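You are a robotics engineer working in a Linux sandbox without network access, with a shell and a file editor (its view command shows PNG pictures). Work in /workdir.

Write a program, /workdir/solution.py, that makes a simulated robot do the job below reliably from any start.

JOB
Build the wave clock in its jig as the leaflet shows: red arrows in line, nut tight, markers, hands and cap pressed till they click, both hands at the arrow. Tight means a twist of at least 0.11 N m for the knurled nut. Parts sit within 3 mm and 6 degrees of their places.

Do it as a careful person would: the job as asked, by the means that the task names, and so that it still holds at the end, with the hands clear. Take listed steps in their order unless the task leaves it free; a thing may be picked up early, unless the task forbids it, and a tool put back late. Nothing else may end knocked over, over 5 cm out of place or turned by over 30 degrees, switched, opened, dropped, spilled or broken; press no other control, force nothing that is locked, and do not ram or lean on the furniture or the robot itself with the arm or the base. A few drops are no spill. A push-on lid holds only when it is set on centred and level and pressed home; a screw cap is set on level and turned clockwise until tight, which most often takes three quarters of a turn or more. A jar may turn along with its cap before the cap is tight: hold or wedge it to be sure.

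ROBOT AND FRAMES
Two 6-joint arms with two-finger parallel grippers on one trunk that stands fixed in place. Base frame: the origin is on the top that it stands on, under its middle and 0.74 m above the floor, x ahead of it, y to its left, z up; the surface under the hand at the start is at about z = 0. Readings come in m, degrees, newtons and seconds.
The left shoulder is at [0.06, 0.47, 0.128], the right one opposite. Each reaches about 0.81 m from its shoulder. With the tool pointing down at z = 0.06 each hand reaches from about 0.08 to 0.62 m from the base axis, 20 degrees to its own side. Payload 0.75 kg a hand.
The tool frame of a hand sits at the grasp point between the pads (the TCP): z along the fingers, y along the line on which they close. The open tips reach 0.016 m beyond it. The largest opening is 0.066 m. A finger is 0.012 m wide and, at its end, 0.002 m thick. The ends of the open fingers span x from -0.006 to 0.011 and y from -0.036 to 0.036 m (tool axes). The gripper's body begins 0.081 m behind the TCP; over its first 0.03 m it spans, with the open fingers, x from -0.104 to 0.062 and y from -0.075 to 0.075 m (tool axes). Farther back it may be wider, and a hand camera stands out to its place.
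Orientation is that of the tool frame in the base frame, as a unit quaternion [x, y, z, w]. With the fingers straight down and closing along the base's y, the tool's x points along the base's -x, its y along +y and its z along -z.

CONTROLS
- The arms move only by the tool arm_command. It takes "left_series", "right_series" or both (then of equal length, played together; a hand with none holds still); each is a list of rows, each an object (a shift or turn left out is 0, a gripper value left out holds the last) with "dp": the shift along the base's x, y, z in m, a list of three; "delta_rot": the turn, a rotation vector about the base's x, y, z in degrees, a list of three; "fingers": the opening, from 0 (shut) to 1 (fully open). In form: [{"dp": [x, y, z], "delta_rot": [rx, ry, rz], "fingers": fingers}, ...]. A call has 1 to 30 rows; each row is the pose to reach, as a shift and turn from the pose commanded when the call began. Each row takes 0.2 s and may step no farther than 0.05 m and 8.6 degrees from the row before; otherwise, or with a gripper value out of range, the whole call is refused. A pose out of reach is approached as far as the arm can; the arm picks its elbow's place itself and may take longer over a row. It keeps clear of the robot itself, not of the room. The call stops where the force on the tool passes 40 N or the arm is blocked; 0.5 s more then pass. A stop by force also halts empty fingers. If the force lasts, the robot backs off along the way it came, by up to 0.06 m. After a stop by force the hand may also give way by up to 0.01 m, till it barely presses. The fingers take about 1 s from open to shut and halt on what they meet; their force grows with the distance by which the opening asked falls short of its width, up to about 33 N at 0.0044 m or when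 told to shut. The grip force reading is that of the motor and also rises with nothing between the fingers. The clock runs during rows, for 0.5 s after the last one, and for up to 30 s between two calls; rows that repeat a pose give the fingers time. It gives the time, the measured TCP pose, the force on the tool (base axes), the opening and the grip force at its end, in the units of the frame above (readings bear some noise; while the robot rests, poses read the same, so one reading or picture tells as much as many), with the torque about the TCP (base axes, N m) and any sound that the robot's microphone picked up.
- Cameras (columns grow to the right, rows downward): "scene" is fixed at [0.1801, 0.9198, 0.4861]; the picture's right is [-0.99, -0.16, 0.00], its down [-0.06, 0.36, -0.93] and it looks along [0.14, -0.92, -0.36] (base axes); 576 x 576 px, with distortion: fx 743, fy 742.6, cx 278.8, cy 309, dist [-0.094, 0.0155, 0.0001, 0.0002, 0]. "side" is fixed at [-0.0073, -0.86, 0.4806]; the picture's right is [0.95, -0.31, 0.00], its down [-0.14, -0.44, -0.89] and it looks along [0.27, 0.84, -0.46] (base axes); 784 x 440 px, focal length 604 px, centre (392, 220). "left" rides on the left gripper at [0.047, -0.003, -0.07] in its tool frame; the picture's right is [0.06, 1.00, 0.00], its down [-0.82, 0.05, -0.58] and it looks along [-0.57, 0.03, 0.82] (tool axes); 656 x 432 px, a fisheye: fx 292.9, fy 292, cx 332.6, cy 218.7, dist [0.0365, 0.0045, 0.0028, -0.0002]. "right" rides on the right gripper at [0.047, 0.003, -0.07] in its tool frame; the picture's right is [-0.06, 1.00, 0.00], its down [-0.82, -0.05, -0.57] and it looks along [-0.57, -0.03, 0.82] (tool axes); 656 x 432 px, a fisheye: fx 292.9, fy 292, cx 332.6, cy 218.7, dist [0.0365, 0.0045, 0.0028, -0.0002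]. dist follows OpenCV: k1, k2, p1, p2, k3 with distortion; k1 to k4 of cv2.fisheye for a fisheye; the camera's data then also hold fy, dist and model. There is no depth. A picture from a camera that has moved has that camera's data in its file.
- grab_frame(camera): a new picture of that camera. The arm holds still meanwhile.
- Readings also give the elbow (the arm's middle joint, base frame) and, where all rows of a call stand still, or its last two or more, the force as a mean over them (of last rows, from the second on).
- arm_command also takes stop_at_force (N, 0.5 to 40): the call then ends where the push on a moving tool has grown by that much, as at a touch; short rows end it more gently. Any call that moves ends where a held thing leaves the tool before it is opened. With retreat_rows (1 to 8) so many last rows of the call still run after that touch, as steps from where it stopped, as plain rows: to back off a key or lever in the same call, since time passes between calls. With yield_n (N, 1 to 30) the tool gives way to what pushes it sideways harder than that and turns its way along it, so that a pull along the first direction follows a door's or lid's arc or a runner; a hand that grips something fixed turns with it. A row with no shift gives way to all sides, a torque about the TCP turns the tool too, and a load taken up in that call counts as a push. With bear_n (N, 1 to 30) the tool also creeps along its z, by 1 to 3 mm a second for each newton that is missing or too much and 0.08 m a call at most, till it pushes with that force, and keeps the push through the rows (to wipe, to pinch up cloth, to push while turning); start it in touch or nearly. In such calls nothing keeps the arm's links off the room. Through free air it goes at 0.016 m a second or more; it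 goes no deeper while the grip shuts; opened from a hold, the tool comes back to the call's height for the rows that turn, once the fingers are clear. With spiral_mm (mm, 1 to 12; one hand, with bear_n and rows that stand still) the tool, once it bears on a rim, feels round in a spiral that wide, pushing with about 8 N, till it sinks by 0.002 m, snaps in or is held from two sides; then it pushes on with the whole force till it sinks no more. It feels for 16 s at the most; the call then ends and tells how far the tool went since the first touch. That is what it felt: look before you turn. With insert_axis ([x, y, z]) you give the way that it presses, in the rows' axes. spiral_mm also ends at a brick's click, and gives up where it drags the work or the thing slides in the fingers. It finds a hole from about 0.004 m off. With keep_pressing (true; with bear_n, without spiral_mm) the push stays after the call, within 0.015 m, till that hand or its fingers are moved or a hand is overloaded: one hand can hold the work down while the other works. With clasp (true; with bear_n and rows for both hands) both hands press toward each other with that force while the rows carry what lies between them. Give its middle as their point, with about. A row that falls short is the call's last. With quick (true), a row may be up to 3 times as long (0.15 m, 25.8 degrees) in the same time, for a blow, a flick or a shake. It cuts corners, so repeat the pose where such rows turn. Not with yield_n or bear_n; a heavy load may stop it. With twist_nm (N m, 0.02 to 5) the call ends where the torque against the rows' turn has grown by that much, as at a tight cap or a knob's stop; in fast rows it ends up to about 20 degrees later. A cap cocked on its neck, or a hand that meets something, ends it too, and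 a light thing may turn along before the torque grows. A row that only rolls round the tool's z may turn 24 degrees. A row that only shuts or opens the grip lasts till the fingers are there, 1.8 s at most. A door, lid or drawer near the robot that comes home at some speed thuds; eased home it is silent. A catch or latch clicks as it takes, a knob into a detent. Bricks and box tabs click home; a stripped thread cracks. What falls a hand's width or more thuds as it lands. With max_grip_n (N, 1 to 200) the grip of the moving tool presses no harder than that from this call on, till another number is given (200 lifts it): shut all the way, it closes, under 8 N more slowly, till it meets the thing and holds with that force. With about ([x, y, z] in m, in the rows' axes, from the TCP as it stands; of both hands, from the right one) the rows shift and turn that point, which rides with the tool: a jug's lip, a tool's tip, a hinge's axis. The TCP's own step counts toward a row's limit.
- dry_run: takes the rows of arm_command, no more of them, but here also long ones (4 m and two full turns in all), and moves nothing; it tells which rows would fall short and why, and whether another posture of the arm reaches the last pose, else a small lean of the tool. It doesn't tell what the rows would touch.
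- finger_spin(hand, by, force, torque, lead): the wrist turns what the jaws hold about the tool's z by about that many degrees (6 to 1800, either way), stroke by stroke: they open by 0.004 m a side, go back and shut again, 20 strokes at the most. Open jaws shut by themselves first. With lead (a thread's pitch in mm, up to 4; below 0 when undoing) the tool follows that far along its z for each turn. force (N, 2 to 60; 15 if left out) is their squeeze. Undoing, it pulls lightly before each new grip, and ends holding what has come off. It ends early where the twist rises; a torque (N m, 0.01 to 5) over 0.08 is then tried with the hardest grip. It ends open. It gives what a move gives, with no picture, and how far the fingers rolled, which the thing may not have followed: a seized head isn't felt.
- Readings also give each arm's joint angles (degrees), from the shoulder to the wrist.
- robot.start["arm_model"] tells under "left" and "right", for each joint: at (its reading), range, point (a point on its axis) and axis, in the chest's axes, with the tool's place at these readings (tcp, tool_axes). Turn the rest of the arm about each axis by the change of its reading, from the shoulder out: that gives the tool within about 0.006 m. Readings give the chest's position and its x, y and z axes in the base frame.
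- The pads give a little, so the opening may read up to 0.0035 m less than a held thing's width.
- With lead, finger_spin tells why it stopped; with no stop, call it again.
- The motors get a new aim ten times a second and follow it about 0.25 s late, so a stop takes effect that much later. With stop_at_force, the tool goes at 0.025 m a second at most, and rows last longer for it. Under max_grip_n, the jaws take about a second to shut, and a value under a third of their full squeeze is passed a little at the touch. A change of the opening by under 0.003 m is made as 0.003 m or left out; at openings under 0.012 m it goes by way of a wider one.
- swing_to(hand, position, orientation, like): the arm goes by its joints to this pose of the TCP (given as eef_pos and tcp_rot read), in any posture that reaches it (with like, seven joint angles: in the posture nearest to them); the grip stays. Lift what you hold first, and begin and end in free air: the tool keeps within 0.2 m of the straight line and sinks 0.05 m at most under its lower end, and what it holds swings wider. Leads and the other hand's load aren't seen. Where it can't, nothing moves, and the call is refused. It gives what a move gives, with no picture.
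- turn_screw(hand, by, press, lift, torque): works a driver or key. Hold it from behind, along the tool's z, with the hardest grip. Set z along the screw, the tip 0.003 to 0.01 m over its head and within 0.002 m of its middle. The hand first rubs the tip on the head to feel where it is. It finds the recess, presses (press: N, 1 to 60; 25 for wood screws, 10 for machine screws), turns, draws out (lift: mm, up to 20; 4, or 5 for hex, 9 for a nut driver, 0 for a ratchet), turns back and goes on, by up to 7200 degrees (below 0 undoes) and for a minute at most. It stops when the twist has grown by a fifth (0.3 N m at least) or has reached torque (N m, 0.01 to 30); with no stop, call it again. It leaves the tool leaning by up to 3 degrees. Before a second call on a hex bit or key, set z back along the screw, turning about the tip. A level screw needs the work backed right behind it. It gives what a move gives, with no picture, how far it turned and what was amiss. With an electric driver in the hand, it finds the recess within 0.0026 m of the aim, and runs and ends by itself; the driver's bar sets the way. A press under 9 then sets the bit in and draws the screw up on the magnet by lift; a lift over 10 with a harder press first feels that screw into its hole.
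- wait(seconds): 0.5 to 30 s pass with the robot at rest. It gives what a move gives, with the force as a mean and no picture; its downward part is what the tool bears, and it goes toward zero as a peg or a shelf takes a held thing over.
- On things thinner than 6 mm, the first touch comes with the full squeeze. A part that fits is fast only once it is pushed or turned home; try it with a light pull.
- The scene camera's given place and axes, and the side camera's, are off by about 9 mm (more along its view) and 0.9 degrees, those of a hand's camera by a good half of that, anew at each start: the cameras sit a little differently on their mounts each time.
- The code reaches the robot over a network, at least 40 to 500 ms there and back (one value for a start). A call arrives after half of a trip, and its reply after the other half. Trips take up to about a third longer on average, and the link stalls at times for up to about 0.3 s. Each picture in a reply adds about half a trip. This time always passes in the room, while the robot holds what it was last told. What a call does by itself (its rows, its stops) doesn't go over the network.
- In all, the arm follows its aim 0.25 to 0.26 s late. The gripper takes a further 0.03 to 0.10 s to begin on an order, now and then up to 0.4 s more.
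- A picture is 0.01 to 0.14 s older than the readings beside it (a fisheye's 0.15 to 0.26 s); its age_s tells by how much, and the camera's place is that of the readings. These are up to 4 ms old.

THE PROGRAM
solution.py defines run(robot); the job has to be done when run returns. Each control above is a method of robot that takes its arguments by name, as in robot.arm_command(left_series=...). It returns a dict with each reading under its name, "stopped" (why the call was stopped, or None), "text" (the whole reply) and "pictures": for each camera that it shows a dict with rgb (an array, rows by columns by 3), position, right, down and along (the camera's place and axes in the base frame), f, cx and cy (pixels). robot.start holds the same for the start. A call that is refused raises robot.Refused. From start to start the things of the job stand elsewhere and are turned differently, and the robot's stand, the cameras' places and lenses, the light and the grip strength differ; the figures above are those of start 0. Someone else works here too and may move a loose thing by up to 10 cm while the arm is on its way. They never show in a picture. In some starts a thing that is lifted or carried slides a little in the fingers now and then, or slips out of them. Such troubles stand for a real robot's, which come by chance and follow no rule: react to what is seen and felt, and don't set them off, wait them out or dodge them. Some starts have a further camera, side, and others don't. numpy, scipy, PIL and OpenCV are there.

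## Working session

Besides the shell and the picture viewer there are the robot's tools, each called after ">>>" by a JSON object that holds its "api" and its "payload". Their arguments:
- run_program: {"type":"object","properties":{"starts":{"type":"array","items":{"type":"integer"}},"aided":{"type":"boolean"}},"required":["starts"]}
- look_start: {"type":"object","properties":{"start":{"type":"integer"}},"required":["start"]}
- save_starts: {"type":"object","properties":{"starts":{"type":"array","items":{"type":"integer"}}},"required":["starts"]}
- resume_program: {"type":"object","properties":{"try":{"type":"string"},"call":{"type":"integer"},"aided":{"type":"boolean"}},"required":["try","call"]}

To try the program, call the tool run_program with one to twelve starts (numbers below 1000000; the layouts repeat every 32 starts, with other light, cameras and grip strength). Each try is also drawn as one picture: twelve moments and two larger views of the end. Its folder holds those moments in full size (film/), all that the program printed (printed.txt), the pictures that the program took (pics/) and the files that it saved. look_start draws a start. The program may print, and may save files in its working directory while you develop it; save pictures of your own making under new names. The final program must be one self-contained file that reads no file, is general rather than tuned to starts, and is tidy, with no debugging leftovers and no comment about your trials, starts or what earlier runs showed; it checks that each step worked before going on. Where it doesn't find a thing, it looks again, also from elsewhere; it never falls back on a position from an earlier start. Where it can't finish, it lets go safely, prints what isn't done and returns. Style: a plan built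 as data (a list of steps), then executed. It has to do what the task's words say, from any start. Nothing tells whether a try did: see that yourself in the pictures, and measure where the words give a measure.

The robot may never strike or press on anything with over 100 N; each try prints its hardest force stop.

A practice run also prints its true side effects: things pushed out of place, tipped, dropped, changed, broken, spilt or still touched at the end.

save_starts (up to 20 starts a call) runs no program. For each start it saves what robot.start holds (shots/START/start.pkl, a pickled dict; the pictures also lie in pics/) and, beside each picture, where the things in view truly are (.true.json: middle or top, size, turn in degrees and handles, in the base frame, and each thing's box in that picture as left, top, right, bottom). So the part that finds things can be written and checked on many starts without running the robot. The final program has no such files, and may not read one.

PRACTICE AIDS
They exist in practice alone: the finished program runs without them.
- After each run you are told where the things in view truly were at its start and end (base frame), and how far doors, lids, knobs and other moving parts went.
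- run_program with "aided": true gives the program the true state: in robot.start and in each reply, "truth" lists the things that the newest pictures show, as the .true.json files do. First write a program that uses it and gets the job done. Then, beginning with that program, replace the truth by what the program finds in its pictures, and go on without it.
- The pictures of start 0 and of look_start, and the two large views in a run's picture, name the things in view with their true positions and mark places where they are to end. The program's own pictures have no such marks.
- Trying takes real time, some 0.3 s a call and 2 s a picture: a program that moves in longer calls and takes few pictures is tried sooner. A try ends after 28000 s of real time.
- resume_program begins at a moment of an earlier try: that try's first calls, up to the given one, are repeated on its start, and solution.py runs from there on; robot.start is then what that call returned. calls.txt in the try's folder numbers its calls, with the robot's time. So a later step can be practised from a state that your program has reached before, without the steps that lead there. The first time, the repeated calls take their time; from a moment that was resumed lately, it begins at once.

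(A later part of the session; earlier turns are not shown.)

>>> {"api": "run_program", "payload": {"starts": [300,301,302,303,304,305,306,307,308,309,310,311]}}

```text
start 300: the program ran to its end; ended at 2331 s after 1018 calls; force stops 0; side effects: none; picture: runs/056_start300/film.png
truly, at the start (base frame, m): clock movement middle [0.249, -0.315, 0.027], turned 20.0 degrees; poured clock dial middle [0.305, 0.4, 0.043], turned -106.0 degrees; rubber washer middle [0.368, -0.097, 0.018], turned -90.0 degrees; brass washer middle [0.367, -0.157, 0.017], turned -90.0 degrees; knurled nut middle [0.367, -0.217, 0.019], turned -90.0 degrees; large hour marker middle [0.134, 0.019, 0.008], turned 58.0 degrees; large hour marker middle [0.202, -0.12, 0.014], turned -90.0 degrees; large hour marker middle [0.053, -0.092, 0.008], turned -91.0 degrees; large hour marker middle [0.202, -0.2, 0.014], turned -90.0 degrees; small hour marker middle [0.171, 0.028, 0.008], turned 164.0 degrees; small hour marker middle [0.242, -0.12, 0.014], turned -90.0 degrees; small hour marker middle [0.242, -0.16, 0.014], turned -90.0 degrees; small hour marker middle [0.242, -0.2, 0.014], turned -90.0 degrees; small hour marker middle [0.213, -0.037, 0.008], turned -113.0 degrees; small hour marker middle [0.406, -0.01, 0.008], turned 130.0 degrees; small hour marker middle [0.282, -0.16, 0.014], turned -90.0 degrees
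truly, at the end (base frame, m): clock movement middle [0.31, 0.1, 0.057], turned -90.0 degrees; poured clock dial middle [0.3, 0.1, 0.052], turned -90.0 degrees; rubber washer middle [0.299, 0.101, 0.048], turned -62.0 degrees; brass washer middle [0.3, 0.1, 0.056], turned -52.0 degrees; knurled nut middle [0.299, 0.1, 0.059], turned -55.0 degrees; large hour marker middle [0.396, 0.099, 0.057], turned 88.0 degrees; large hour marker middle [0.299, 0.004, 0.057], turned -91.0 degrees; large hour marker middle [0.204, 0.101, 0.057], turned -62.0 degrees; large hour marker middle [0.3, 0.196, 0.057], turned -15.0 degrees; small hour marker middle [0.251, 0.017, 0.057], turned 177.0 degrees; small hour marker middle [0.216, 0.053, 0.057], turned -91.0 degrees; small hour marker middle [0.217, 0.149, 0.057], turned -121.0 degrees; small hour marker middle [0.383, 0.147, 0.057], turned -16.0 degrees; small hour marker middle [0.347, 0.016, 0.057], turned -101.0 degrees; small hour marker middle [0.382, 0.051, 0.057], turned 129.0 degrees; small hour marker middle [0.348, 0.183, 0.057], turned -91.0 degrees
#249 Setback: the brass washer does not go over the shaft.
#261 Setback: the brass washer does not go over the shaft.
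all done, call 1016

start 301: the program ran to its end; ended at 2239 s after 920 calls; force stops 0; side effects: none; picture: runs/056_start301/film.png
truly, at the start (base frame, m): clock movement middle [0.246, -0.304, 0.027], turned 165.0 degrees; poured clock dial middle [0.282, 0.318, 0.043], turned -92.0 degrees; rubber washer middle [0.373, -0.123, 0.018], turned -75.0 degrees; brass washer middle [0.389, -0.181, 0.017], turned -75.0 degrees; knurled nut middle [0.404, -0.239, 0.019], turned -75.0 degrees; large hour marker middle [0.123, -0.068, 0.008], turned -94.0 degrees; large hour marker middle [0.174, -0.116, 0.008], turned 107.0 degrees; large hour marker middle [0.085, -0.096, 0.008], turned -126.0 degrees; large hour marker middle [0.007, -0.165, 0.008], turned 129.0 degrees; small hour marker middle [0.242, -0.08, 0.014], turned -90.0 degrees; small hour marker middle [0.242, -0.12, 0.014], turned -90.0 degrees; small hour marker middle [0.242, -0.16, 0.014], turned -90.0 degrees; small hour marker middle [0.242, -0.2, 0.014], turned -90.0 degrees; small hour marker middle [0.263, -0.041, 0.008], turned -109.0 degrees; small hour marker middle [0.282, -0.12, 0.014], turned -90.0 degrees; small hour marker middle [0.282, -0.16, 0.014], turned -90.0 degrees
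truly, at the end (base frame, m): clock movement middle [0.31, 0.1, 0.057], turned -90.0 degrees; poured clock dial middle [0.3, 0.099, 0.052], turned -92.0 degrees; rubber washer middle [0.3, 0.1, 0.048], turned -54.0 degrees; brass washer middle [0.3, 0.099, 0.056], turned -33.0 degrees; knurled nut middle [0.299, 0.1, 0.059], turned -25.0 degrees; large hour marker middle [0.296, 0.003, 0.057], turned -69.0 degrees; large hour marker middle [0.396, 0.096, 0.057], turned -6.0 degrees; large hour marker middle [0.204, 0.103, 0.057], turned -98.0 degrees; large hour marker middle [0.303, 0.195, 0.057], turned 36.0 degrees; small hour marker middle [0.345, 0.014, 0.057], turned -107.0 degrees; small hour marker middle [0.249, 0.018, 0.057], turned -77.0 degrees; small hour marker middle [0.218, 0.15, 0.057], turned -122.0 degrees; small hour marker middle [0.384, 0.144, 0.057], turned -18.0 degrees; small hour marker middle [0.381, 0.048, 0.057], turned -66.0 degrees; small hour marker middle [0.215, 0.054, 0.057], turned -77.0 degrees; small hour marker middle [0.255, 0.184, 0.057], turned -32.0 degrees
all done, call 918

start 302: the program ran to its end; ended at 2447 s after 1024 calls; force stops 1, the hardest at 40 N; side effects: none; picture: runs/056_start302/film.png
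truly, at the start (base frame, m): clock movement middle [0.112, -0.289, 0.027], turned 28.0 degrees; poured clock dial middle [0.348, 0.346, 0.043], turned -129.0 degrees; rubber washer middle [0.425, -0.162, 0.018], turned -83.0 degrees; brass washer middle [0.432, -0.222, 0.017], turned -83.0 degrees; knurled nut middle [0.44, -0.281, 0.019], turned -83.0 degrees; large hour marker middle [0.178, -0.015, 0.008], turned 127.0 degrees; large hour marker middle [0.111, -0.149, 0.008], turned -62.0 degrees; large hour marker middle [0.252, -0.21, 0.014], turned -90.0 degrees; large hour marker middle [0.193, -0.244, 0.008], turned 62.0 degrees; small hour marker middle [0.292, -0.13, 0.014], turned -90.0 degrees; small hour marker middle [0.237, -0.035, 0.008], turned 136.0 degrees; small hour marker middle [0.292, -0.21, 0.014], turned -90.0 degrees; small hour marker middle [0.292, -0.25, 0.014], turned -90.0 degrees; small hour marker middle [0.303, 0.069, 0.014], turned -174.0 degrees; small hour marker middle [0.332, -0.17, 0.014], turned -90.0 degrees; small hour marker middle [0.332, -0.21, 0.014], turned -90.0 degrees
truly, at the end (base frame, m): clock movement middle [0.361, 0.05, 0.057], turned -90.0 degrees; poured clock dial middle [0.35, 0.05, 0.052], turned -91.0 degrees; rubber washer middle [0.35, 0.05, 0.048], turned -54.0 degrees; brass washer middle [0.35, 0.051, 0.056], turned -54.0 degrees; knurled nut middle [0.35, 0.05, 0.059], turned -58.0 degrees; large hour marker middle [0.446, 0.048, 0.057], turned 156.0 degrees; large hour marker middle [0.254, 0.053, 0.057], turned -63.0 degrees; large hour marker middle [0.348, -0.046, 0.057], turned -91.0 degrees; large hour marker middle [0.353, 0.146, 0.057], turned 176.0 degrees; small hour marker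 middle [0.432, 0.0, 0.057], turned -91.0 degrees; small hour marker middle [0.3, -0.031, 0.057], turned 150.0 degrees; small hour marker middle [0.268, 0.101, 0.057], turned -60.0 degrees; small hour marker middle [0.434, 0.096, 0.057], turned -1.0 degrees; small hour marker middle [0.266, 0.005, 0.057], turned 125.0 degrees; small hour marker middle [0.396, -0.034, 0.057], turned -76.0 degrees; small hour marker middle [0.4, 0.132, 0.057], turned -1.0 degrees
#179 Setback: the left arm was stopped: stopped in row 4 (left hand): the force on the tool passed its limit at 40 N (the readings are from after the stop); the commanded pose is now the measured one.
all done, call 1021

start 303: the program ran to its end; ended at 2401 s after 1004 calls; force stops 0; side effects: none; picture: runs/056_start303/film.png
truly, at the start (base frame, m): clock movement middle [0.099, -0.228, 0.027], turned -115.0 degrees; poured clock dial middle [0.306, 0.408, 0.043], turned -132.0 degrees; rubber washer middle [0.395, -0.126, 0.018], turned -92.0 degrees; brass washer middle [0.393, -0.186, 0.017], turned -92.0 degrees; knurled nut middle [0.391, -0.246, 0.019], turned -92.0 degrees; large hour marker middle [0.132, 0.077, 0.008], turned -88.0 degrees; large hour marker middle [0.098, 0.038, 0.008], turned -114.0 degrees; large hour marker middle [0.178, -0.143, 0.008], turned 3.0 degrees; large hour marker middle [0.171, -0.18, 0.008], turned 94.0 degrees; small hour marker middle [0.247, 0.13, 0.014], turned 73.0 degrees; small hour marker middle [0.18, 0.01, 0.008], turned -129.0 degrees; small hour marker middle [0.243, -0.163, 0.014], turned -101.0 degrees; small hour marker middle [0.235, -0.202, 0.014], turned -101.0 degrees; small hour marker middle [0.297, -0.092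, 0.014], turned -101.0 degrees; small hour marker middle [0.29, -0.131, 0.014], turned -101.0 degrees; small hour marker middle [0.282, -0.171, 0.014], turned -101.0 degrees
truly, at the end (base frame, m): clock movement middle [0.311, 0.1, 0.057], turned -90.0 degrees; poured clock dial middle [0.3, 0.099, 0.052], turned -89.0 degrees; rubber washer middle [0.299, 0.1, 0.048], turned -40.0 degrees; brass washer middle [0.3, 0.099, 0.056], turned -40.0 degrees; knurled nut middle [0.3, 0.1, 0.059], turned -29.0 degrees; large hour marker middle [0.396, 0.101, 0.057], turned -57.0 degrees; large hour marker middle [0.204, 0.098, 0.057], turned -84.0 degrees; large hour marker middle [0.302, 0.003, 0.057], turned -111.0 degrees; large hour marker middle [0.299, 0.195, 0.057], turned -127.0 degrees; small hour marker middle [0.218, 0.05, 0.057], turned 0.0 degrees; small hour marker middle [0.254, 0.015, 0.057], turned -143.0 degrees; small hour marker middle [0.216, 0.146, 0.057], turned -132.0 degrees; small hour marker middle [0.383, 0.149, 0.057], turned -25.0 degrees; small hour marker middle [0.384, 0.053, 0.057], turned -86.0 degrees; small hour marker middle [0.35, 0.017, 0.057], turned -100.0 degrees; small hour marker middle [0.251, 0.182, 0.057], turned -41.0 degrees
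#145 Setback: the right arm was stopped: stopped in row 5 (right hand): the held thing left the tool; the commanded pose is now the measured one.
all done, call 1002

start 304: the program ran to its end; ended at 2181 s after 892 calls; force stops 0; side effects: none; picture: runs/056_start304/film.png
truly, at the start (base frame, m): clock movement middle [0.255, -0.351, 0.027], turned -162.0 degrees; poured clock dial middle [0.32, 0.358, 0.043], turned -113.0 degrees; rubber washer middle [0.381, -0.068, 0.018], turned -85.0 degrees; brass washer middle [0.386, -0.128, 0.017], turned -85.0 degrees; knurled nut middle [0.392, -0.188, 0.019], turned -85.0 degrees; large hour marker middle [0.112, 0.008, 0.008], turned -25.0 degrees; large hour marker middle [0.144, -0.082, 0.008], turned 90.0 degrees; large hour marker middle [0.024, -0.08, 0.008], turned 21.0 degrees; large hour marker middle [0.075, -0.163, 0.008], turned 78.0 degrees; small hour marker middle [0.146, 0.062, 0.008], turned -177.0 degrees; small hour marker middle [0.248, -0.123, 0.014], turned -93.0 degrees; small hour marker middle [0.246, -0.163, 0.014], turned -93.0 degrees; small hour marker middle [0.144, -0.208, 0.008], turned 170.0 degrees; small hour marker middle [0.249, -0.03, 0.006], turned 173.0 degrees; small hour marker middle [0.288, -0.125, 0.014], turned -93.0 degrees; small hour marker middle [0.286, -0.165, 0.014], turned -93.0 degrees
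truly, at the end (base frame, m): clock movement middle [0.31, 0.099, 0.057], turned -90.0 degrees; poured clock dial middle [0.299, 0.099, 0.052], turned -90.0 degrees; rubber washer middle [0.299, 0.099, 0.048], turned -54.0 degrees; brass washer middle [0.3, 0.099, 0.056], turned -53.0 degrees; knurled nut middle [0.299, 0.099, 0.059], turned -62.0 degrees; large hour marker middle [0.395, 0.099, 0.057], turned 5.0 degrees; large hour marker middle [0.299, 0.003, 0.057], turned 75.0 degrees; large hour marker middle [0.203, 0.099, 0.057], turned 36.0 degrees; large hour marker middle [0.3, 0.195, 0.057], turned 124.0 degrees; small hour marker middle [0.251, 0.016, 0.057], turned -162.0 degrees; small hour marker middle [0.216, 0.051, 0.057], turned -79.0 degrees; small hour marker middle [0.216, 0.147, 0.057], turned -34.0 degrees; small hour marker middle [0.383, 0.147, 0.057], turned -129.0 degrees; small hour marker middle [0.382, 0.051, 0.057], turned 109.0 degrees; small hour marker middle [0.347, 0.016, 0.057], turned -93.0 degrees; small hour marker middle [0.252, 0.182, 0.057], turned -33.0 degrees
all done, call 890

start 305: the program ran to its end; ended at 2075 s after 880 calls; force stops 0; side effects: none; picture: runs/056_start305/film.png
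truly, at the start (base frame, m): clock movement middle [0.117, -0.201, 0.027], turned -147.0 degrees; poured clock dial middle [0.305, 0.325, 0.043], turned -134.0 degrees; rubber washer middle [0.401, -0.144, 0.018], turned -92.0 degrees; brass washer middle [0.399, -0.204, 0.017], turned -92.0 degrees; knurled nut middle [0.398, -0.264, 0.019], turned -92.0 degrees; large hour marker middle [0.129, -0.037, 0.008], turned -22.0 degrees; large hour marker middle [0.225, -0.162, 0.008], turned 14.0 degrees; large hour marker middle [0.252, -0.21, 0.014], turned -90.0 degrees; large hour marker middle [0.331, -0.347, 0.008], turned 136.0 degrees; small hour marker middle [0.214, -0.059, 0.008], turned 46.0 degrees; small hour marker middle [0.292, -0.17, 0.014], turned -90.0 degrees; small hour marker middle [0.292, -0.21, 0.014], turned -90.0 degrees; small hour marker middle [0.292, -0.25, 0.014], turned -90.0 degrees; small hour marker middle [0.332, -0.13, 0.014], turned -90.0 degrees; small hour marker middle [0.332, -0.17, 0.014], turned -90.0 degrees; small hour marker middle [0.332, -0.21, 0.014], turned -90.0 degrees
truly, at the end (base frame, m): clock movement middle [0.36, 0.05, 0.057], turned -90.0 degrees; poured clock dial middle [0.35, 0.049, 0.052], turned -92.0 degrees; rubber washer middle [0.349, 0.05, 0.048], turned -53.0 degrees; brass washer middle [0.35, 0.049, 0.056], turned -59.0 degrees; knurled nut middle [0.349, 0.05, 0.059], turned -58.0 degrees; large hour marker middle [0.254, 0.052, 0.057], turned 6.0 degrees; large hour marker middle [0.446, 0.046, 0.057], turned -111.0 degrees; large hour marker middle [0.347, -0.047, 0.057], turned -77.0 degrees; large hour marker middle [0.353, 0.145, 0.057], turned -122.0 degrees; small hour marker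 middle [0.299, -0.032, 0.057], turned 44.0 degrees; small hour marker middle [0.265, 0.004, 0.057], turned -77.0 degrees; small hour marker middle [0.268, 0.1, 0.057], turned -47.0 degrees; small hour marker middle [0.401, 0.131, 0.057], turned -72.0 degrees; small hour marker middle [0.432, -0.001, 0.057], turned -77.0 degrees; small hour marker middle [0.395, -0.035, 0.057], turned -76.0 degrees; small hour marker middle [0.305, 0.134, 0.057], turned -17.0 degrees
#651 Setback: the small marker is no longer where it was seen.
all done, call 877

start 306: the program ran to its end; ended at 2141 s after 904 calls; force stops 0; side effects: none; picture: runs/056_start306/film.png
truly, at the start (base frame, m): clock movement middle [0.032, -0.208, 0.027], turned -91.0 degrees; poured clock dial middle [0.331, 0.401, 0.043], turned -107.0 degrees; rubber washer middle [0.354, -0.111, 0.018], turned -89.0 degrees; brass washer middle [0.356, -0.171, 0.017], turned -89.0 degrees; knurled nut middle [0.357, -0.231, 0.019], turned -89.0 degrees; large hour marker middle [0.101, -0.018, 0.008], turned 41.0 degrees; large hour marker middle [0.114, -0.085, 0.014], turned -88.0 degrees; large hour marker middle [0.116, -0.125, 0.014], turned -88.0 degrees; large hour marker middle [0.261, -0.22, 0.008], turned -38.0 degrees; small hour marker middle [0.152, -0.043, 0.014], turned -88.0 degrees; small hour marker middle [0.154, -0.083, 0.014], turned -88.0 degrees; small hour marker middle [0.156, -0.123, 0.014], turned -88.0 degrees; small hour marker middle [0.196, -0.308, 0.008], turned 147.0 degrees; small hour marker middle [0.246, -0.089, 0.008], turned 107.0 degrees; small hour marker middle [0.194, -0.082, 0.014], turned -88.0 degrees; small hour marker middle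 [0.196, -0.122, 0.014], turned -88.0 degrees
truly, at the end (base frame, m): clock movement middle [0.31, 0.1, 0.057], turned -90.0 degrees; poured clock dial middle [0.299, 0.099, 0.052], turned -89.0 degrees; rubber washer middle [0.299, 0.1, 0.048], turned -38.0 degrees; brass washer middle [0.3, 0.099, 0.056], turned -35.0 degrees; knurled nut middle [0.299, 0.1, 0.059], turned -19.0 degrees; large hour marker middle [0.395, 0.1, 0.057], turned 2.0 degrees; large hour marker middle [0.3, 0.003, 0.057], turned -116.0 degrees; large hour marker middle [0.203, 0.098, 0.057], turned -56.0 degrees; large hour marker middle [0.299, 0.195, 0.057], turned 22.0 degrees; small hour marker middle [0.252, 0.015, 0.057], turned -71.0 degrees; small hour marker middle [0.217, 0.05, 0.057], turned -87.0 degrees; small hour marker middle [0.251, 0.182, 0.057], turned -71.0 degrees; small hour marker middle [0.382, 0.148, 0.057], turned -159.0 degrees; small hour marker middle [0.383, 0.052, 0.057], turned 138.0 degrees; small hour marker middle [0.348, 0.016, 0.057], turned -71.0 degrees; small hour marker middle [0.216, 0.146, 0.057], turned -71.0 degrees
#362 Setback: the right arm was stopped: out of reach.
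#854 Setback: the red cap is no longer where it was seen.
all done, call 902

start 307: the program ran to its end; ended at 2201 s after 920 calls; force stops 0; side effects: none; picture: runs/056_start307/film.png
truly, at the start (base frame, m): clock movement middle [0.107, -0.285, 0.027], turned 15.0 degrees; poured clock dial middle [0.265, 0.336, 0.043], turned -105.0 degrees; rubber washer middle [0.36, -0.095, 0.018], turned -90.0 degrees; brass washer middle [0.36, -0.155, 0.017], turned -90.0 degrees; knurled nut middle [0.36, -0.215, 0.019], turned -90.0 degrees; large hour marker middle [0.14, 0.0, 0.008], turned 6.0 degrees; large hour marker middle [0.145, -0.071, 0.008], turned -95.0 degrees; large hour marker middle [0.103, -0.152, 0.008], turned -80.0 degrees; large hour marker middle [0.281, -0.296, 0.008], turned -24.0 degrees; small hour marker middle [0.242, -0.08, 0.014], turned -90.0 degrees; small hour marker middle [0.242, -0.12, 0.014], turned -90.0 degrees; small hour marker middle [0.242, -0.16, 0.014], turned -90.0 degrees; small hour marker middle [0.242, -0.2, 0.014], turned -90.0 degrees; small hour marker middle [0.327, -0.069, 0.008], turned -134.0 degrees; small hour marker middle [0.282, -0.12, 0.014], turned -90.0 degrees; small hour marker middle [0.282, -0.16, 0.014], turned -90.0 degrees
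truly, at the end (base frame, m): clock movement middle [0.31, 0.099, 0.057], turned -90.0 degrees; poured clock dial middle [0.3, 0.099, 0.052], turned -92.0 degrees; rubber washer middle [0.299, 0.1, 0.048], turned -43.0 degrees; brass washer middle [0.3, 0.099, 0.056], turned -39.0 degrees; knurled nut middle [0.299, 0.099, 0.059], turned -22.0 degrees; large hour marker middle [0.396, 0.096, 0.057], turned 34.0 degrees; large hour marker middle [0.297, 0.003, 0.057], turned -97.0 degrees; large hour marker middle [0.204, 0.102, 0.057], turned -126.0 degrees; large hour marker middle [0.303, 0.195, 0.057], turned 50.0 degrees; small hour marker middle [0.345, 0.014, 0.057], turned -106.0 degrees; small hour marker middle [0.249, 0.017, 0.057], turned -76.0 degrees; small hour marker middle [0.218, 0.15, 0.057], turned -46.0 degrees; small hour marker middle [0.35, 0.181, 0.057], turned -34.0 degrees; small hour marker middle [0.381, 0.048, 0.057], turned -147.0 degrees; small hour marker middle [0.215, 0.054, 0.057], turned -77.0 degrees; small hour marker middle [0.254, 0.184, 0.057], turned -32.0 degrees
all done, call 918

start 308: the program ran to its end; ended at 2077 s after 906 calls; force stops 0; side effects: none; picture: runs/056_start308/film.png
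truly, at the start (base frame, m): clock movement middle [0.05, -0.126, 0.027], turned -105.0 degrees; poured clock dial middle [0.353, 0.325, 0.043], turned -144.0 degrees; rubber washer middle [0.431, -0.162, 0.018], turned -93.0 degrees; brass washer middle [0.428, -0.222, 0.017], turned -93.0 degrees; knurled nut middle [0.425, -0.282, 0.019], turned -93.0 degrees; large hour marker middle [0.242, -0.117, 0.008], turned 44.0 degrees; large hour marker middle [0.133, -0.049, 0.008], turned -20.0 degrees; large hour marker middle [0.263, -0.224, 0.014], turned -89.0 degrees; large hour marker middle [0.263, -0.264, 0.014], turned -89.0 degrees; small hour marker middle [0.302, -0.144, 0.014], turned -89.0 degrees; small hour marker middle [0.302, -0.184, 0.014], turned -89.0 degrees; small hour marker middle [0.303, -0.224, 0.014], turned -89.0 degrees; small hour marker middle [0.303, -0.264, 0.014], turned -89.0 degrees; small hour marker middle [0.455, -0.046, 0.008], turned 6.0 degrees; small hour marker middle [0.342, -0.183, 0.014], turned -89.0 degrees; small hour marker middle [0.343, -0.223, 0.014], turned -89.0 degrees
truly, at the end (base frame, m): clock movement middle [0.36, 0.05, 0.057], turned -90.0 degrees; poured clock dial middle [0.349, 0.049, 0.052], turned -89.0 degrees; rubber washer middle [0.349, 0.05, 0.048], turned -60.0 degrees; brass washer middle [0.35, 0.049, 0.056], turned -55.0 degrees; knurled nut middle [0.349, 0.05, 0.059], turned -62.0 degrees; large hour marker middle [0.445, 0.05, 0.057], turned -29.0 degrees; large hour marker middle [0.253, 0.048, 0.057], turned -4.0 degrees; large hour marker middle [0.35, -0.047, 0.057], turned -90.0 degrees; large hour marker middle [0.349, 0.145, 0.057], turned 1.0 degrees; small hour marker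 middle [0.398, -0.034, 0.057], turned -88.0 degrees; small hour marker middle [0.302, -0.035, 0.057], turned -72.0 degrees; small hour marker middle [0.266, 0.096, 0.057], turned -59.0 degrees; small hour marker middle [0.432, 0.098, 0.057], turned 1.0 degrees; small hour marker middle [0.433, 0.002, 0.057], turned -38.0 degrees; small hour marker middle [0.267, 0.0, 0.057], turned -58.0 degrees; small hour marker middle [0.301, 0.132, 0.057], turned -13.0 degrees
all done, call 903

start 309: the program ran to its end; ended at 2209 s after 953 calls; force stops 0; side effects: none; picture: runs/056_start309/film.png
truly, at the start (base frame, m): clock movement middle [0.515, -0.426, 0.027], turned 108.0 degrees; poured clock dial middle [0.26, 0.246, 0.043], turned -94.0 degrees; rubber washer middle [0.456, -0.115, 0.018], turned -99.0 degrees; brass washer middle [0.447, -0.174, 0.017], turned -99.0 degrees; knurled nut middle [0.437, -0.234, 0.019], turned -99.0 degrees; large hour marker middle [0.139, 0.001, 0.008], turned 88.0 degrees; large hour marker middle [0.163, -0.058, 0.008], turned 36.0 degrees; large hour marker middle [0.177, -0.146, 0.008], turned -180.0 degrees; large hour marker middle [0.255, -0.277, 0.008], turned -15.0 degrees; small hour marker middle [0.281, -0.087, 0.008], turned 101.0 degrees; small hour marker middle [0.292, -0.17, 0.014], turned -90.0 degrees; small hour marker middle [0.292, -0.21, 0.014], turned -90.0 degrees; small hour marker middle [0.292, -0.25, 0.014], turned -90.0 degrees; small hour marker middle [0.376, -0.079, 0.006], turned -117.0 degrees; small hour marker middle [0.332, -0.17, 0.014], turned -90.0 degrees; small hour marker middle [0.332, -0.21, 0.014], turned -90.0 degrees
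truly, at the end (base frame, m): clock movement middle [0.36, 0.051, 0.057], turned -90.0 degrees; poured clock dial middle [0.35, 0.05, 0.052], turned -90.0 degrees; rubber washer middle [0.349, 0.051, 0.048], turned -53.0 degrees; brass washer middle [0.35, 0.05, 0.056], turned -49.0 degrees; knurled nut middle [0.349, 0.051, 0.059], turned -79.0 degrees; large hour marker middle [0.254, 0.05, 0.057], turned 103.0 degrees; large hour marker middle [0.446, 0.051, 0.057], turned 66.0 degrees; large hour marker middle [0.35, -0.046, 0.057], turned 166.0 degrees; large hour marker middle [0.349, 0.146, 0.057], turned 15.0 degrees; small hour marker middle [0.433, 0.003, 0.057], turned 86.0 degrees; small hour marker middle [0.302, -0.033, 0.057], turned -75.0 degrees; small hour marker middle [0.266, 0.098, 0.057], turned -45.0 degrees; small hour marker middle [0.397, 0.134, 0.057], turned -15.0 degrees; small hour marker middle [0.267, 0.002, 0.057], turned 74.0 degrees; small hour marker middle [0.398, -0.033, 0.057], turned -90.0 degrees; small hour marker middle [0.301, 0.133, 0.057], turned -16.0 degrees
all done, call 950

start 310: the program ran to its end; ended at 2296 s after 932 calls; force stops 0; side effects: none; picture: runs/056_start310/film.png
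truly, at the start (base frame, m): clock movement middle [0.259, -0.284, 0.027], turned -115.0 degrees; poured clock dial middle [0.254, 0.354, 0.043], turned -86.0 degrees; rubber washer middle [0.445, -0.127, 0.018], turned -98.0 degrees; brass washer middle [0.437, -0.187, 0.017], turned -98.0 degrees; knurled nut middle [0.429, -0.246, 0.019], turned -98.0 degrees; large hour marker middle [0.185, 0.076, 0.008], turned 169.0 degrees; large hour marker middle [0.251, -0.027, 0.008], turned 42.0 degrees; large hour marker middle [0.136, -0.124, 0.008], turned -9.0 degrees; large hour marker middle [0.175, -0.086, 0.008], turned -88.0 degrees; small hour marker middle [0.292, -0.08, 0.014], turned -90.0 degrees; small hour marker middle [0.212, -0.022, 0.008], turned 24.0 degrees; small hour marker middle [0.292, -0.16, 0.014], turned -90.0 degrees; small hour marker middle [0.148, -0.158, 0.008], turned 162.0 degrees; small hour marker middle [0.385, -0.073, 0.006], turned 91.0 degrees; small hour marker middle [0.441, -0.029, 0.008], turned -158.0 degrees; small hour marker middle [0.332, -0.16, 0.014], turned -90.0 degrees
truly, at the end (base frame, m): clock movement middle [0.36, 0.099, 0.057], turned -90.0 degrees; poured clock dial middle [0.35, 0.099, 0.052], turned -90.0 degrees; rubber washer middle [0.349, 0.099, 0.048], turned -53.0 degrees; brass washer middle [0.35, 0.1, 0.056], turned -53.0 degrees; knurled nut middle [0.349, 0.099, 0.059], turned -27.0 degrees; large hour marker middle [0.349, 0.003, 0.057], turned -177.0 degrees; large hour marker middle [0.446, 0.099, 0.057], turned 71.0 degrees; large hour marker middle [0.35, 0.195, 0.057], turned 20.0 degrees; large hour marker middle [0.254, 0.1, 0.057], turned -74.0 degrees; small hour marker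 middle [0.301, 0.017, 0.057], turned -90.0 degrees; small hour marker middle [0.266, 0.052, 0.057], turned 40.0 degrees; small hour marker middle [0.267, 0.148, 0.057], turned -121.0 degrees; small hour marker middle [0.433, 0.147, 0.057], turned -168.0 degrees; small hour marker middle [0.397, 0.016, 0.057], turned 141.0 degrees; small hour marker middle [0.432, 0.051, 0.057], turned -159.0 degrees; small hour marker middle [0.302, 0.183, 0.057], turned -105.0 degrees
#680 Setback: the left arm has no clear way to [0.295 0.187 0.094].
#681 Setback: the left arm has no clear way to [0.295 0.187 0.094].
all done, call 930

start 311: the program ran to its end; ended at 2446 s after 993 calls; force stops 0; side effects: none; picture: runs/056_start311/film.png
truly, at the start (base frame, m): clock movement middle [0.111, -0.291, 0.027], turned -138.0 degrees; poured clock dial middle [0.309, 0.303, 0.043], turned -113.0 degrees; rubber washer middle [0.409, -0.142, 0.018], turned -90.0 degrees; brass washer middle [0.409, -0.202, 0.017], turned -90.0 degrees; knurled nut middle [0.409, -0.262, 0.019], turned -90.0 degrees; large hour marker middle [0.198, -0.069, 0.008], turned 51.0 degrees; large hour marker middle [0.144, -0.134, 0.008], turned -27.0 degrees; large hour marker middle [0.098, -0.086, 0.008], turned 129.0 degrees; large hour marker middle [0.271, -0.332, 0.008], turned -61.0 degrees; small hour marker middle [0.292, -0.13, 0.014], turned -90.0 degrees; small hour marker middle [0.292, -0.17, 0.014], turned -90.0 degrees; small hour marker middle [0.292, -0.21, 0.014], turned -90.0 degrees; small hour marker middle [0.224, -0.227, 0.008], turned 86.0 degrees; small hour marker middle [0.427, 0.023, 0.014], turned -88.0 degrees; small hour marker middle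 [0.267, -0.06, 0.008], turned 169.0 degrees; small hour marker middle [0.332, -0.21, 0.014], turned -90.0 degrees
truly, at the end (base frame, m): clock movement middle [0.36, 0.05, 0.057], turned -90.0 degrees; poured clock dial middle [0.349, 0.05, 0.052], turned -90.0 degrees; rubber washer middle [0.35, 0.049, 0.048], turned -52.0 degrees; brass washer middle [0.349, 0.05, 0.056], turned -51.0 degrees; knurled nut middle [0.349, 0.05, 0.059], turned -61.0 degrees; large hour marker middle [0.445, 0.05, 0.057], turned 80.0 degrees; large hour marker middle [0.35, -0.046, 0.057], turned -42.0 degrees; large hour marker middle [0.253, 0.049, 0.057], turned 162.0 degrees; large hour marker middle [0.349, 0.146, 0.057], turned 16.0 degrees; small hour marker middle [0.398, -0.033, 0.057], turned -90.0 degrees; small hour marker middle [0.266, 0.001, 0.057], turned -60.0 degrees; small hour marker middle [0.266, 0.097, 0.057], turned -28.0 degrees; small hour marker middle [0.432, 0.098, 0.057], turned 147.0 degrees; small hour marker middle [0.302, -0.034, 0.057], turned -163.0 degrees; small hour marker middle [0.433, 0.002, 0.057], turned 154.0 degrees; small hour marker middle [0.301, 0.133, 0.057], turned -15.0 degrees
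#243 Setback: the brass washer does not go over the shaft.
#978 All parts are felt to be home, though one was not heard to click.
all done, call 990
```

```bash
cd /workdir/dev; cat endp.py; rm -f ../tmp/m.png; python3 endp.py 056 0 && echo ok; awk -F'#' '{split($2,a," "); if (a[1]>=930) print}' ../runs/056_start311/log.txt | cut -c1-170 | grep -v "plan_move.*\(NONE\|BALL\)" | head -60
```

```text
# last three pictures of self-contained runs: python endp.py prefix [k]
import sys,glob,cv2,numpy as np
k=int(sys.argv[2]) if len(sys.argv)>2 else -1
ims=[]
for d in sorted(glob.glob(f'/workdir/runs/{sys.argv[1]}*')):
    P=sorted(glob.glob(d+'/pics/*_left.png'),key=lambda p:int(p.split('/')[-1].split('_')[0]))[-3:]
    im=cv2.imread(P[k]); 
    b,g,r=[im[...,i].astype(float) for i in range(3)]
    m=((r>1.0*g)&(b>0.85*g)&(im.mean(2)>110)).astype(np.uint8)
    n,l,s,c=cv2.connectedComponentsWithStats(cv2.morphologyEx(m,cv2.MORPH_CLOSE,np.ones((9,9))))
    im=cv2.copyMakeBorder(im,100,100,100,100,cv2.BORDER_CONSTANT)[90:90+320,100+170:100+490].copy()
    cv2.putText(im,d.split('/')[-1],(4,20),0,0.5,(255,0,255),1); ims.append(im)
while len(ims)%4: ims.append(ims[0]*0)
cv2.imwrite('/workdir/tmp/m.png',np.vstack([np.hstack(ims[i:i+4]) for i in range(0,len(ims),4)]))
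ok
#930   press height 0.4 cpu0.2
#936     push12 at [434.4, -4.1, 67.6] F [-3.2  3.1 10.3]
#937     push20 at [434.3, -4.2, 67.6] F [ 0.  1. 18.]
#938     push26 at [434.3, -4.2, 67.5] F [ 3.4 -5.3 27.4]
#939     push31 at [434.2, -4.2, 67.5] F [ 4.3 -5.6 32.9]
#940     push0 at [434.8, -4.6, 68.0] F [ 5.1 -6.   2.2]
#941   press height 0.3 cpu0.2
#945     push12 at [352.7, 139.5, 65.9] F [ 1.4 -1.2 10.7]
#946     push20 at [352.7, 139.6, 65.8] F [ 3.  -2.2 20.1]
#947     push26 at [352.7, 139.6, 65.7] F [ 1.8 -2.4 26.8]
#948     push31 at [352.7, 139.6, 65.7] F [ 1.7 -1.5 29.8]
#949     push0 at [352.8, 139.5, 66.0] F [-2.2  2.3  1.4]
#950   press height 0.1 cpu0.3
#955     push12 at [256.4, 43.9, 65.4] F [ 1.9 -3.7 13.1]
#956     push20 at [256.4, 43.9, 65.4] F [ 2.3 -5.1 19.7]
#957     push26 at [256.4, 43.9, 65.3] F [ 0.3 -1.8 25.1]
#958     push31 at [256.4, 43.9, 65.3] F [ 1.2 -0.1 30.7]
#959     push0 at [256.4, 44.0, 65.6] F [-0.2 -0.6 -0.8]
#960   press height -0.3 cpu0.2
#964     push12 at [352.6, -53.3, 67.0] F [ 4.  -8.  12.9]
#965     push20 at [352.5, -53.1, 67.0] F [ 4.2 -8.2 19.4]
#966     push26 at [352.3, -52.9, 66.9] F [ 4.4 -8.6 26.1]
#967     push31 at [352.3, -52.8, 66.9] F [ 2.4 -5.8 28. ]
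#968     push0 at [351.8, -51.6, 68.2] F [-3.8  6.  -1.9]
#969   press height 0.2 cpu0.2
#973     push12 at [448.5, 43.5, 67.2] F [-1.1  1.8  8.3]
#974     push20 at [448.5, 43.5, 67.0] F [-0.2  0.2 16.6]
#975     push26 at [448.4, 43.5, 67.0] F [ 0.6 -2.3 24.9]
#976     push31 at [448.3, 43.5, 66.9] F [ 3.2 -4.1 31.2]
#977     push0 at [448.6, 43.5, 67.4] F [-3.5  3.5  0.2]
#978   press height 0.3 cpu0.2
#978 PRINT All parts are felt to be home, though one was not heard to click.
#983   fit refit dial_shape d [-0.2, 0.4, 0.2] [0. 0. 0.] sup 0.81/219 -> [349.3, 47.2, 55.2] yaw-0.0 tilt0.0
#983   see red cap d [-0.4, 0.4, 1.6] [349.1, 47.1, 81.7] yaw-0.0 tilt0.1 sup 0.96/82 dial [349.3, 47.2, 55.0] yaw-0.0 tilt0.0 jig yaw -0.0 cpu0.6
#983 DONE 27 clock 2413.5
#983 STEP 28 clock looked over
#990   fit refit dial_shape d [-0.1, 0.9, 0.3] [-0.1 -0.  -0. ] sup 0.83/437 -> [349.2, 48.0, 55.3] yaw-0.1 tilt0.1
#990   fit check_clock minute hand d [0.1, -0.1, 1.1] [-0.1  0.2  0.4] sup 0.55/216 -> [349.3, 48.0, 73.3] yaw0.2 tilt0.3
#990   fit check_clock red cap d [-0.1, -0.1, 1.5] [-0.   0.   0.1] sup 0.94/93 -> [349.1, 47.9, 81.6] yaw60.0 tilt0.0
#990 DONE 28 clock 2434.4
```

View /workdir/tmp/m.png

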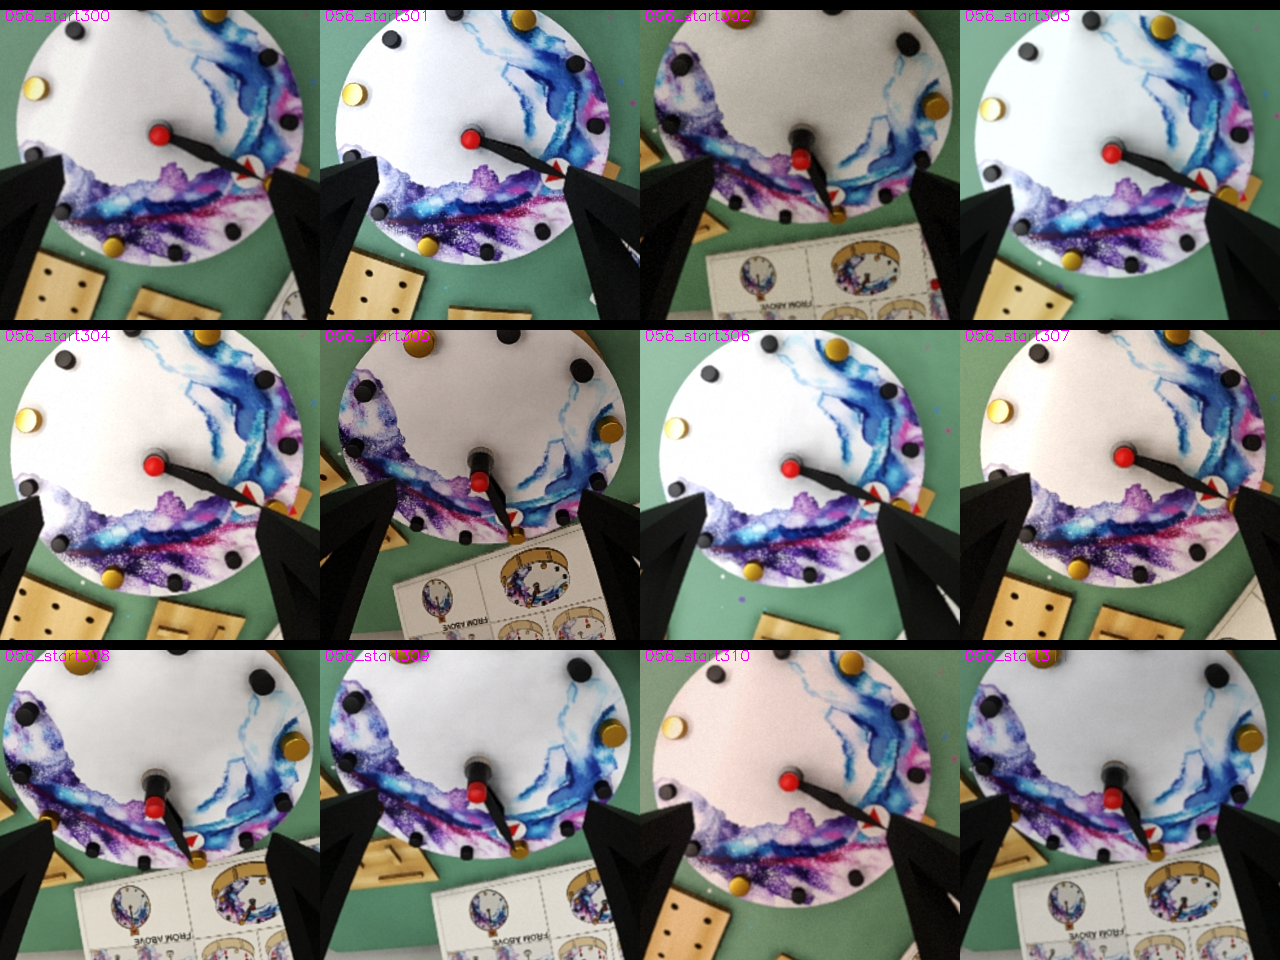

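```bash
cd /workdir/dev; awk '/STEP 26/{f=1} f' ../runs/056_start311/log.txt | cut -c1-190 | grep -v "plan_move.*\(NONE\|BALL\)" | head -62; echo; grep -h "see red cap\|check_clock red" ../runs/056*/log.txt | cut -c1-90
```

```text
#782 STEP 26 minute hand clicked on
#786   fit refit board_shape d [0.2, -0.1, 0.3] [ 0.  -0.   0.1] sup 0.88/120 -> [432.1, -235.0, 0.3] yaw-90.5 tilt0.0
#786   examine minute hand 0.75 [458.4, -135.2, 16.4] yaw-90.8 tilt0.7 d [-0.2, 0.0, 0.2]
#786   plan_move minute hand [458.4, -135.2, 16.4] yaw-90.8 tilt0.7 right gripyaw [0.91, 0.38, 0.16] lean 11/10 depth 1.5 to dial [349.3, 47.0, 72.2] yaw0.0 tilt0.0 q [ 44.  42.  64.  -7.  7
#788   fit take minute hand d [-0.2, 0.8, 0.0] [0.  0.  0.3] sup 0.75/115 -> [458.3, -134.4, 16.4] yaw-90.6 tilt0.7
#795   take w 0.0122 cpu0.2
#797   fit measure_load minute hand d [0.1, 0.1, -2.0] [0.  0.4 0.3] sup 0.59/68 -> [0.1, 0.1, -2.0]
#797   fit refit dial_shape d [-0.2, 0.3, 0.4] [ 0.1 -0.  -0. ] sup 0.74/64 -> [349.1, 47.3, 55.4] yaw0.1 tilt0.1
#804     peck [-0.5, -0.8, 3.7] [-0.1 -0.1  0.2] F [-2.4 -4.9 -1.3] w 0.0122
#805   NOTE right None ['heard: snap'] at [343.0, 44.5, 89.9] w 0.0122
#805     push12 [-0.7, -0.6, -2.5] [-0.2  0.   0.2] F [-1.4 -3.1  5.1] w 0.0122
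#806     push3 [-0.6, -0.6, -2.3] [-0.2 -0.   0.2] F [4.2 8.5 4.5] w 0.0122
#806   let_go [348.5, 46.7, 69.9] yaw0.3 tilt0.2 miss [-0.6, -0.6, -2.3]
#813   fit refit dial_shape d [-0.1, -0.4, 0.4] [ 0.  -0.  -0.2] sup 0.82/231 -> [349.0, 46.9, 55.4] yaw-0.1 tilt0.0
#813   see minute hand d [0.2, 0.0, 0.5] [349.3, 47.4, 72.7] yaw-0.5 tilt1.3 sup 0.64/183 dial [349.0, 46.9, 55.0] yaw-0.1 tilt0.0 jig yaw -0.0 cpu1.3
#813 DONE 26 clock 2046.3
#813 STEP 27 red cap clicked on
#817   examine red cap 0.97 [550.5, -325.0, 0.1] yaw-0.0 tilt0.0 d [-0.1, -0.0, 0.0]
#817   plan_move red cap [550.5, -325.0, 0.1] yaw-0.0 tilt0.0 right gripyaw  lean 15/15 depth 1.5 to dial [349.0, 46.9, 80.1] yaw60.0 tilt0.0 q [16. 29. 91.  3. 43.  1.] [60. 40. 55.  3. 68.
#819   fit take red cap d [0.1, 0.3, -0.0] [-0.  0. -0.] sup 0.96/52 -> [550.6, -324.7, 0.1] yaw-0.0 tilt0.0
#824   take w 0.0108 cpu0.1
#826   fit measure_load red cap d [0.1, -0.0, 0.2] [ 0.   0.3 -0. ] sup 1.00/24 -> [0.1, -0.0, 0.2]
#826   fit refit dial_shape d [0.3, -0.4, 0.2] [-0.  0.  0.] sup 0.78/78 -> [349.4, 46.5, 55.2] yaw-0.1 tilt0.0
#833     peck [0.0, -0.9, 4.5] [ 0.3 -0.  -0. ] F [-3.4 -5.1  0.3] w 0.0108
#840     peck [-0.1, 0.6, 1.6] [-0.  -0.1 -0. ] F [1.4 1.5 1.3] w 0.0108
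#841     push12 [-0.2, 0.5, 1.1] [ 0.2 -0.1 -0.1] F [-0.5 -0.2 12.2] w 0.0108
#842     push20 [-0.4, 0.6, 0.8] [ 0.2 -0.1 -0. ] F [ 2.6  4.5 19.4] w 0.0108
#843     push26 [-0.9, -0.3, -2.4] [-0.3  0.1  0. ] F [ 5.   8.1 24.9] w 0.011
#844     push3 [-0.6, -0.2, -2.1] [-0.1  0.1  0. ] F [-0.7 -2.4  4. ] w 0.011
#845   fit measure_load red cap d [0.3, 0.0, 4.6] [-0.   0.4  0. ] sup 1.00/25 -> [0.3, 0.0, 4.6]
#845   let_go [348.9, 46.5, 82.6] yaw60.0 tilt0.5 miss [-0.4, 0.1, 2.6]
#852   fit refit dial_shape d [0.1, 0.2, 0.2] [ 0. -0.  0.] sup 0.82/220 -> [349.5, 46.7, 55.2] yaw-0.0 tilt0.0
#852   see red cap d [0.3, 0.4, 1.4] [349.7, 46.9, 81.5] yaw-0.0 tilt0.1 sup 0.98/84 dial [349.5, 46.7, 55.0] yaw-0.0 tilt0.0 jig yaw -0.0 cpu0.4
#856     push12 at [354.4, 49.3, 94.7] F [ 4.4 10.8 13.8]
#857     push20 at [354.2, 48.7, 93.9] F [ 4.1  8.3 21.4]
#858     push26 at [353.8, 48.5, 93.8] F [ 5.4 10.1 24.6]
#859     push31 at [353.3, 47.4, 93.3] F [ 1.6  1.7 27.9]
#860     push0 at [353.9, 48.7, 95.2] F [0.  1.2 1.7]
#861   press height 0.1 cpu0.2
#868     push12 at [437.4, 96.1, 65.8] F [-0.2  0.7 10.7]
#869     push20 at [437.3, 96.1, 65.7] F [-1.1  1.9 19. ]
#870     push26 at [437.3, 96.1, 65.7] F [ 2.1 -1.7 27.3]
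#871     push31 at [437.3, 96.1, 65.7] F [ 2.3 -3.4 35. ]
#872     push0 at [437.4, 96.2, 65.9] F [ 4.6 -4.   2.5]
#873   press height 0.2 cpu0.5
#877     push12 at [403.0, 130.9, 65.7] F [ 2.5 -2.3 13.6]
#878     push20 at [403.1, 130.9, 65.7] F [ 1.2 -1.7 20.4]
#879     push26 at [403.1, 130.9, 65.7] F [ 1.1 -2.2 28.8]
#880     push31 at [403.0, 131.0, 65.6] F [ 4.5 -4.9 33.2]
#881     push0 at [403.2, 130.1, 66.5] F [-1.3  1.8  0.5]
#882   press height 0.1 cpu0.2
#886     push12 at [306.3, 129.4, 65.4] F [ 2.8 -3.6 13.8]
#887     push20 at [306.2, 129.5, 65.3] F [ 1.2 -2.1 21.7]
#888     push26 at [306.2, 129.5, 65.4] F [ 2.2 -5.3 27.9]
#889     push31 at [306.2, 129.5, 65.3] F [ 2.2 -3.8 34. ]
#890     push0 at [306.2, 129.6, 65.5] F [ 0.1 -0.3 -0.6]
#891   press height -0.3 cpu0.2
#897     push12 at [270.8, 95.8, 65.7] F [ 0.  -0.1 11.8]
#898     push20 at [270.8, 95.9, 65.6] F [ 1.2 -2.8 21.1]
#899     push26 at [270.7, 95.9, 65.7] F [-0.7  1.4 26.4]
#900     push31 at [270.7, 95.9, 65.7] F [ 0.7 -1.2 33.3]
#901     push0 at [270.8, 95.9, 65.8] F [ 0.7 -1.6  1.1]

#1010   see red cap d [0.0, 1.0, -0.1] [307.4, 98.8, 80.0] yaw-0.1 tilt0.3 sup 1.00/86 dia
#1016   fit check_clock red cap d [-0.3, 0.4, 0.2] [-0.  -0.  -0.2] sup 0.94/91 -> [307.3,
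#912   see red cap d [0.1, -0.1, 0.2] [299.1, 100.5, 80.3] yaw-0.5 tilt0.1 sup 1.00/80 dia
#918   fit check_clock red cap d [-0.3, 0.2, 0.0] [-0. -0.  0.] sup 0.95/86 -> [299.1, 100
#1014   see red cap d [-0.3, -0.6, 0.3] [352.1, 51.6, 80.4] yaw-0.3 tilt0.1 sup 0.94/81 di
#1021   fit check_clock red cap d [-0.6, -0.1, 0.2] [-0.  0. -0.] sup 0.94/91 -> [351.8, 5
#996   see red cap d [0.5, -0.1, 0.1] [302.4, 95.9, 80.2] yaw-0.1 tilt0.5 sup 1.00/84 dial
#1002   fit check_clock red cap d [-0.4, 0.3, 0.1] [-0.1 -0.  -0. ] sup 0.97/91 -> [302.6,
#884   see red cap d [0.4, -0.7, 0.3] [302.1, 104.6, 80.4] yaw0.8 tilt0.2 sup 1.00/90 dial
#890   fit check_clock red cap d [0.1, -0.0, 0.2] [-0.1 -0.   0.1] sup 0.97/97 -> [301.9, 
#870   see red cap d [-0.5, 0.6, 0.3] [346.1, 47.0, 80.4] yaw-0.9 tilt0.0 sup 0.95/82 dial
#877   fit check_clock red cap d [-0.6, 0.1, 0.5] [ 0.  -0.  -0.1] sup 0.91/85 -> [346.0, 
#896   see red cap d [0.2, -0.4, 0.3] [298.4, 101.6, 80.4] yaw0.3 tilt0.2 sup 1.00/76 dial
#902   fit check_clock red cap d [-0.2, 0.6, 0.5] [-0.1 -0.  -0.1] sup 0.99/87 -> [298.4, 
#912   see red cap d [-0.7, -0.1, 0.2] [293.8, 103.0, 80.3] yaw-0.5 tilt0.2 sup 1.00/86 di
#918   fit check_clock red cap d [-0.5, 0.3, 0.2] [ 0. -0.  0.] sup 0.96/92 -> [293.6, 102
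#896   see red cap d [0.4, -0.1, 0.1] [351.3, 51.2, 80.2] yaw0.8 tilt0.1 sup 0.92/83 dial 
#903   fit check_clock red cap d [-0.1, 0.5, 0.4] [-0.   0.  -0.1] sup 0.92/94 -> [351.0, 
#943   see red cap d [-0.2, 0.6, 0.6] [348.2, 48.6, 80.7] yaw0.5 tilt0.0 sup 0.94/82 dial 
#950   fit check_clock red cap d [-0.3, 0.4, 0.5] [-0.   0.  -0.1] sup 0.89/88 -> [347.9, 
#924   see red cap d [-0.2, -1.0, 0.4] [343.7, 101.0, 80.5] yaw-0.0 tilt0.3 sup 1.00/82 di
#930   fit check_clock red cap d [-0.4, -0.1, 0.2] [-0.1  0.  -0.1] sup 0.99/93 -> [343.7,
#852   see red cap d [0.3, 0.4, 1.4] [349.7, 46.9, 81.5] yaw-0.0 tilt0.1 sup 0.98/84 dial 
#983   see red cap d [-0.4, 0.4, 1.6] [349.1, 47.1, 81.7] yaw-0.0 tilt0.1 sup 0.96/82 dial
#990   fit check_clock red cap d [-0.1, -0.1, 1.5] [-0.   0.   0.1] sup 0.94/93 -> [349.1,
```

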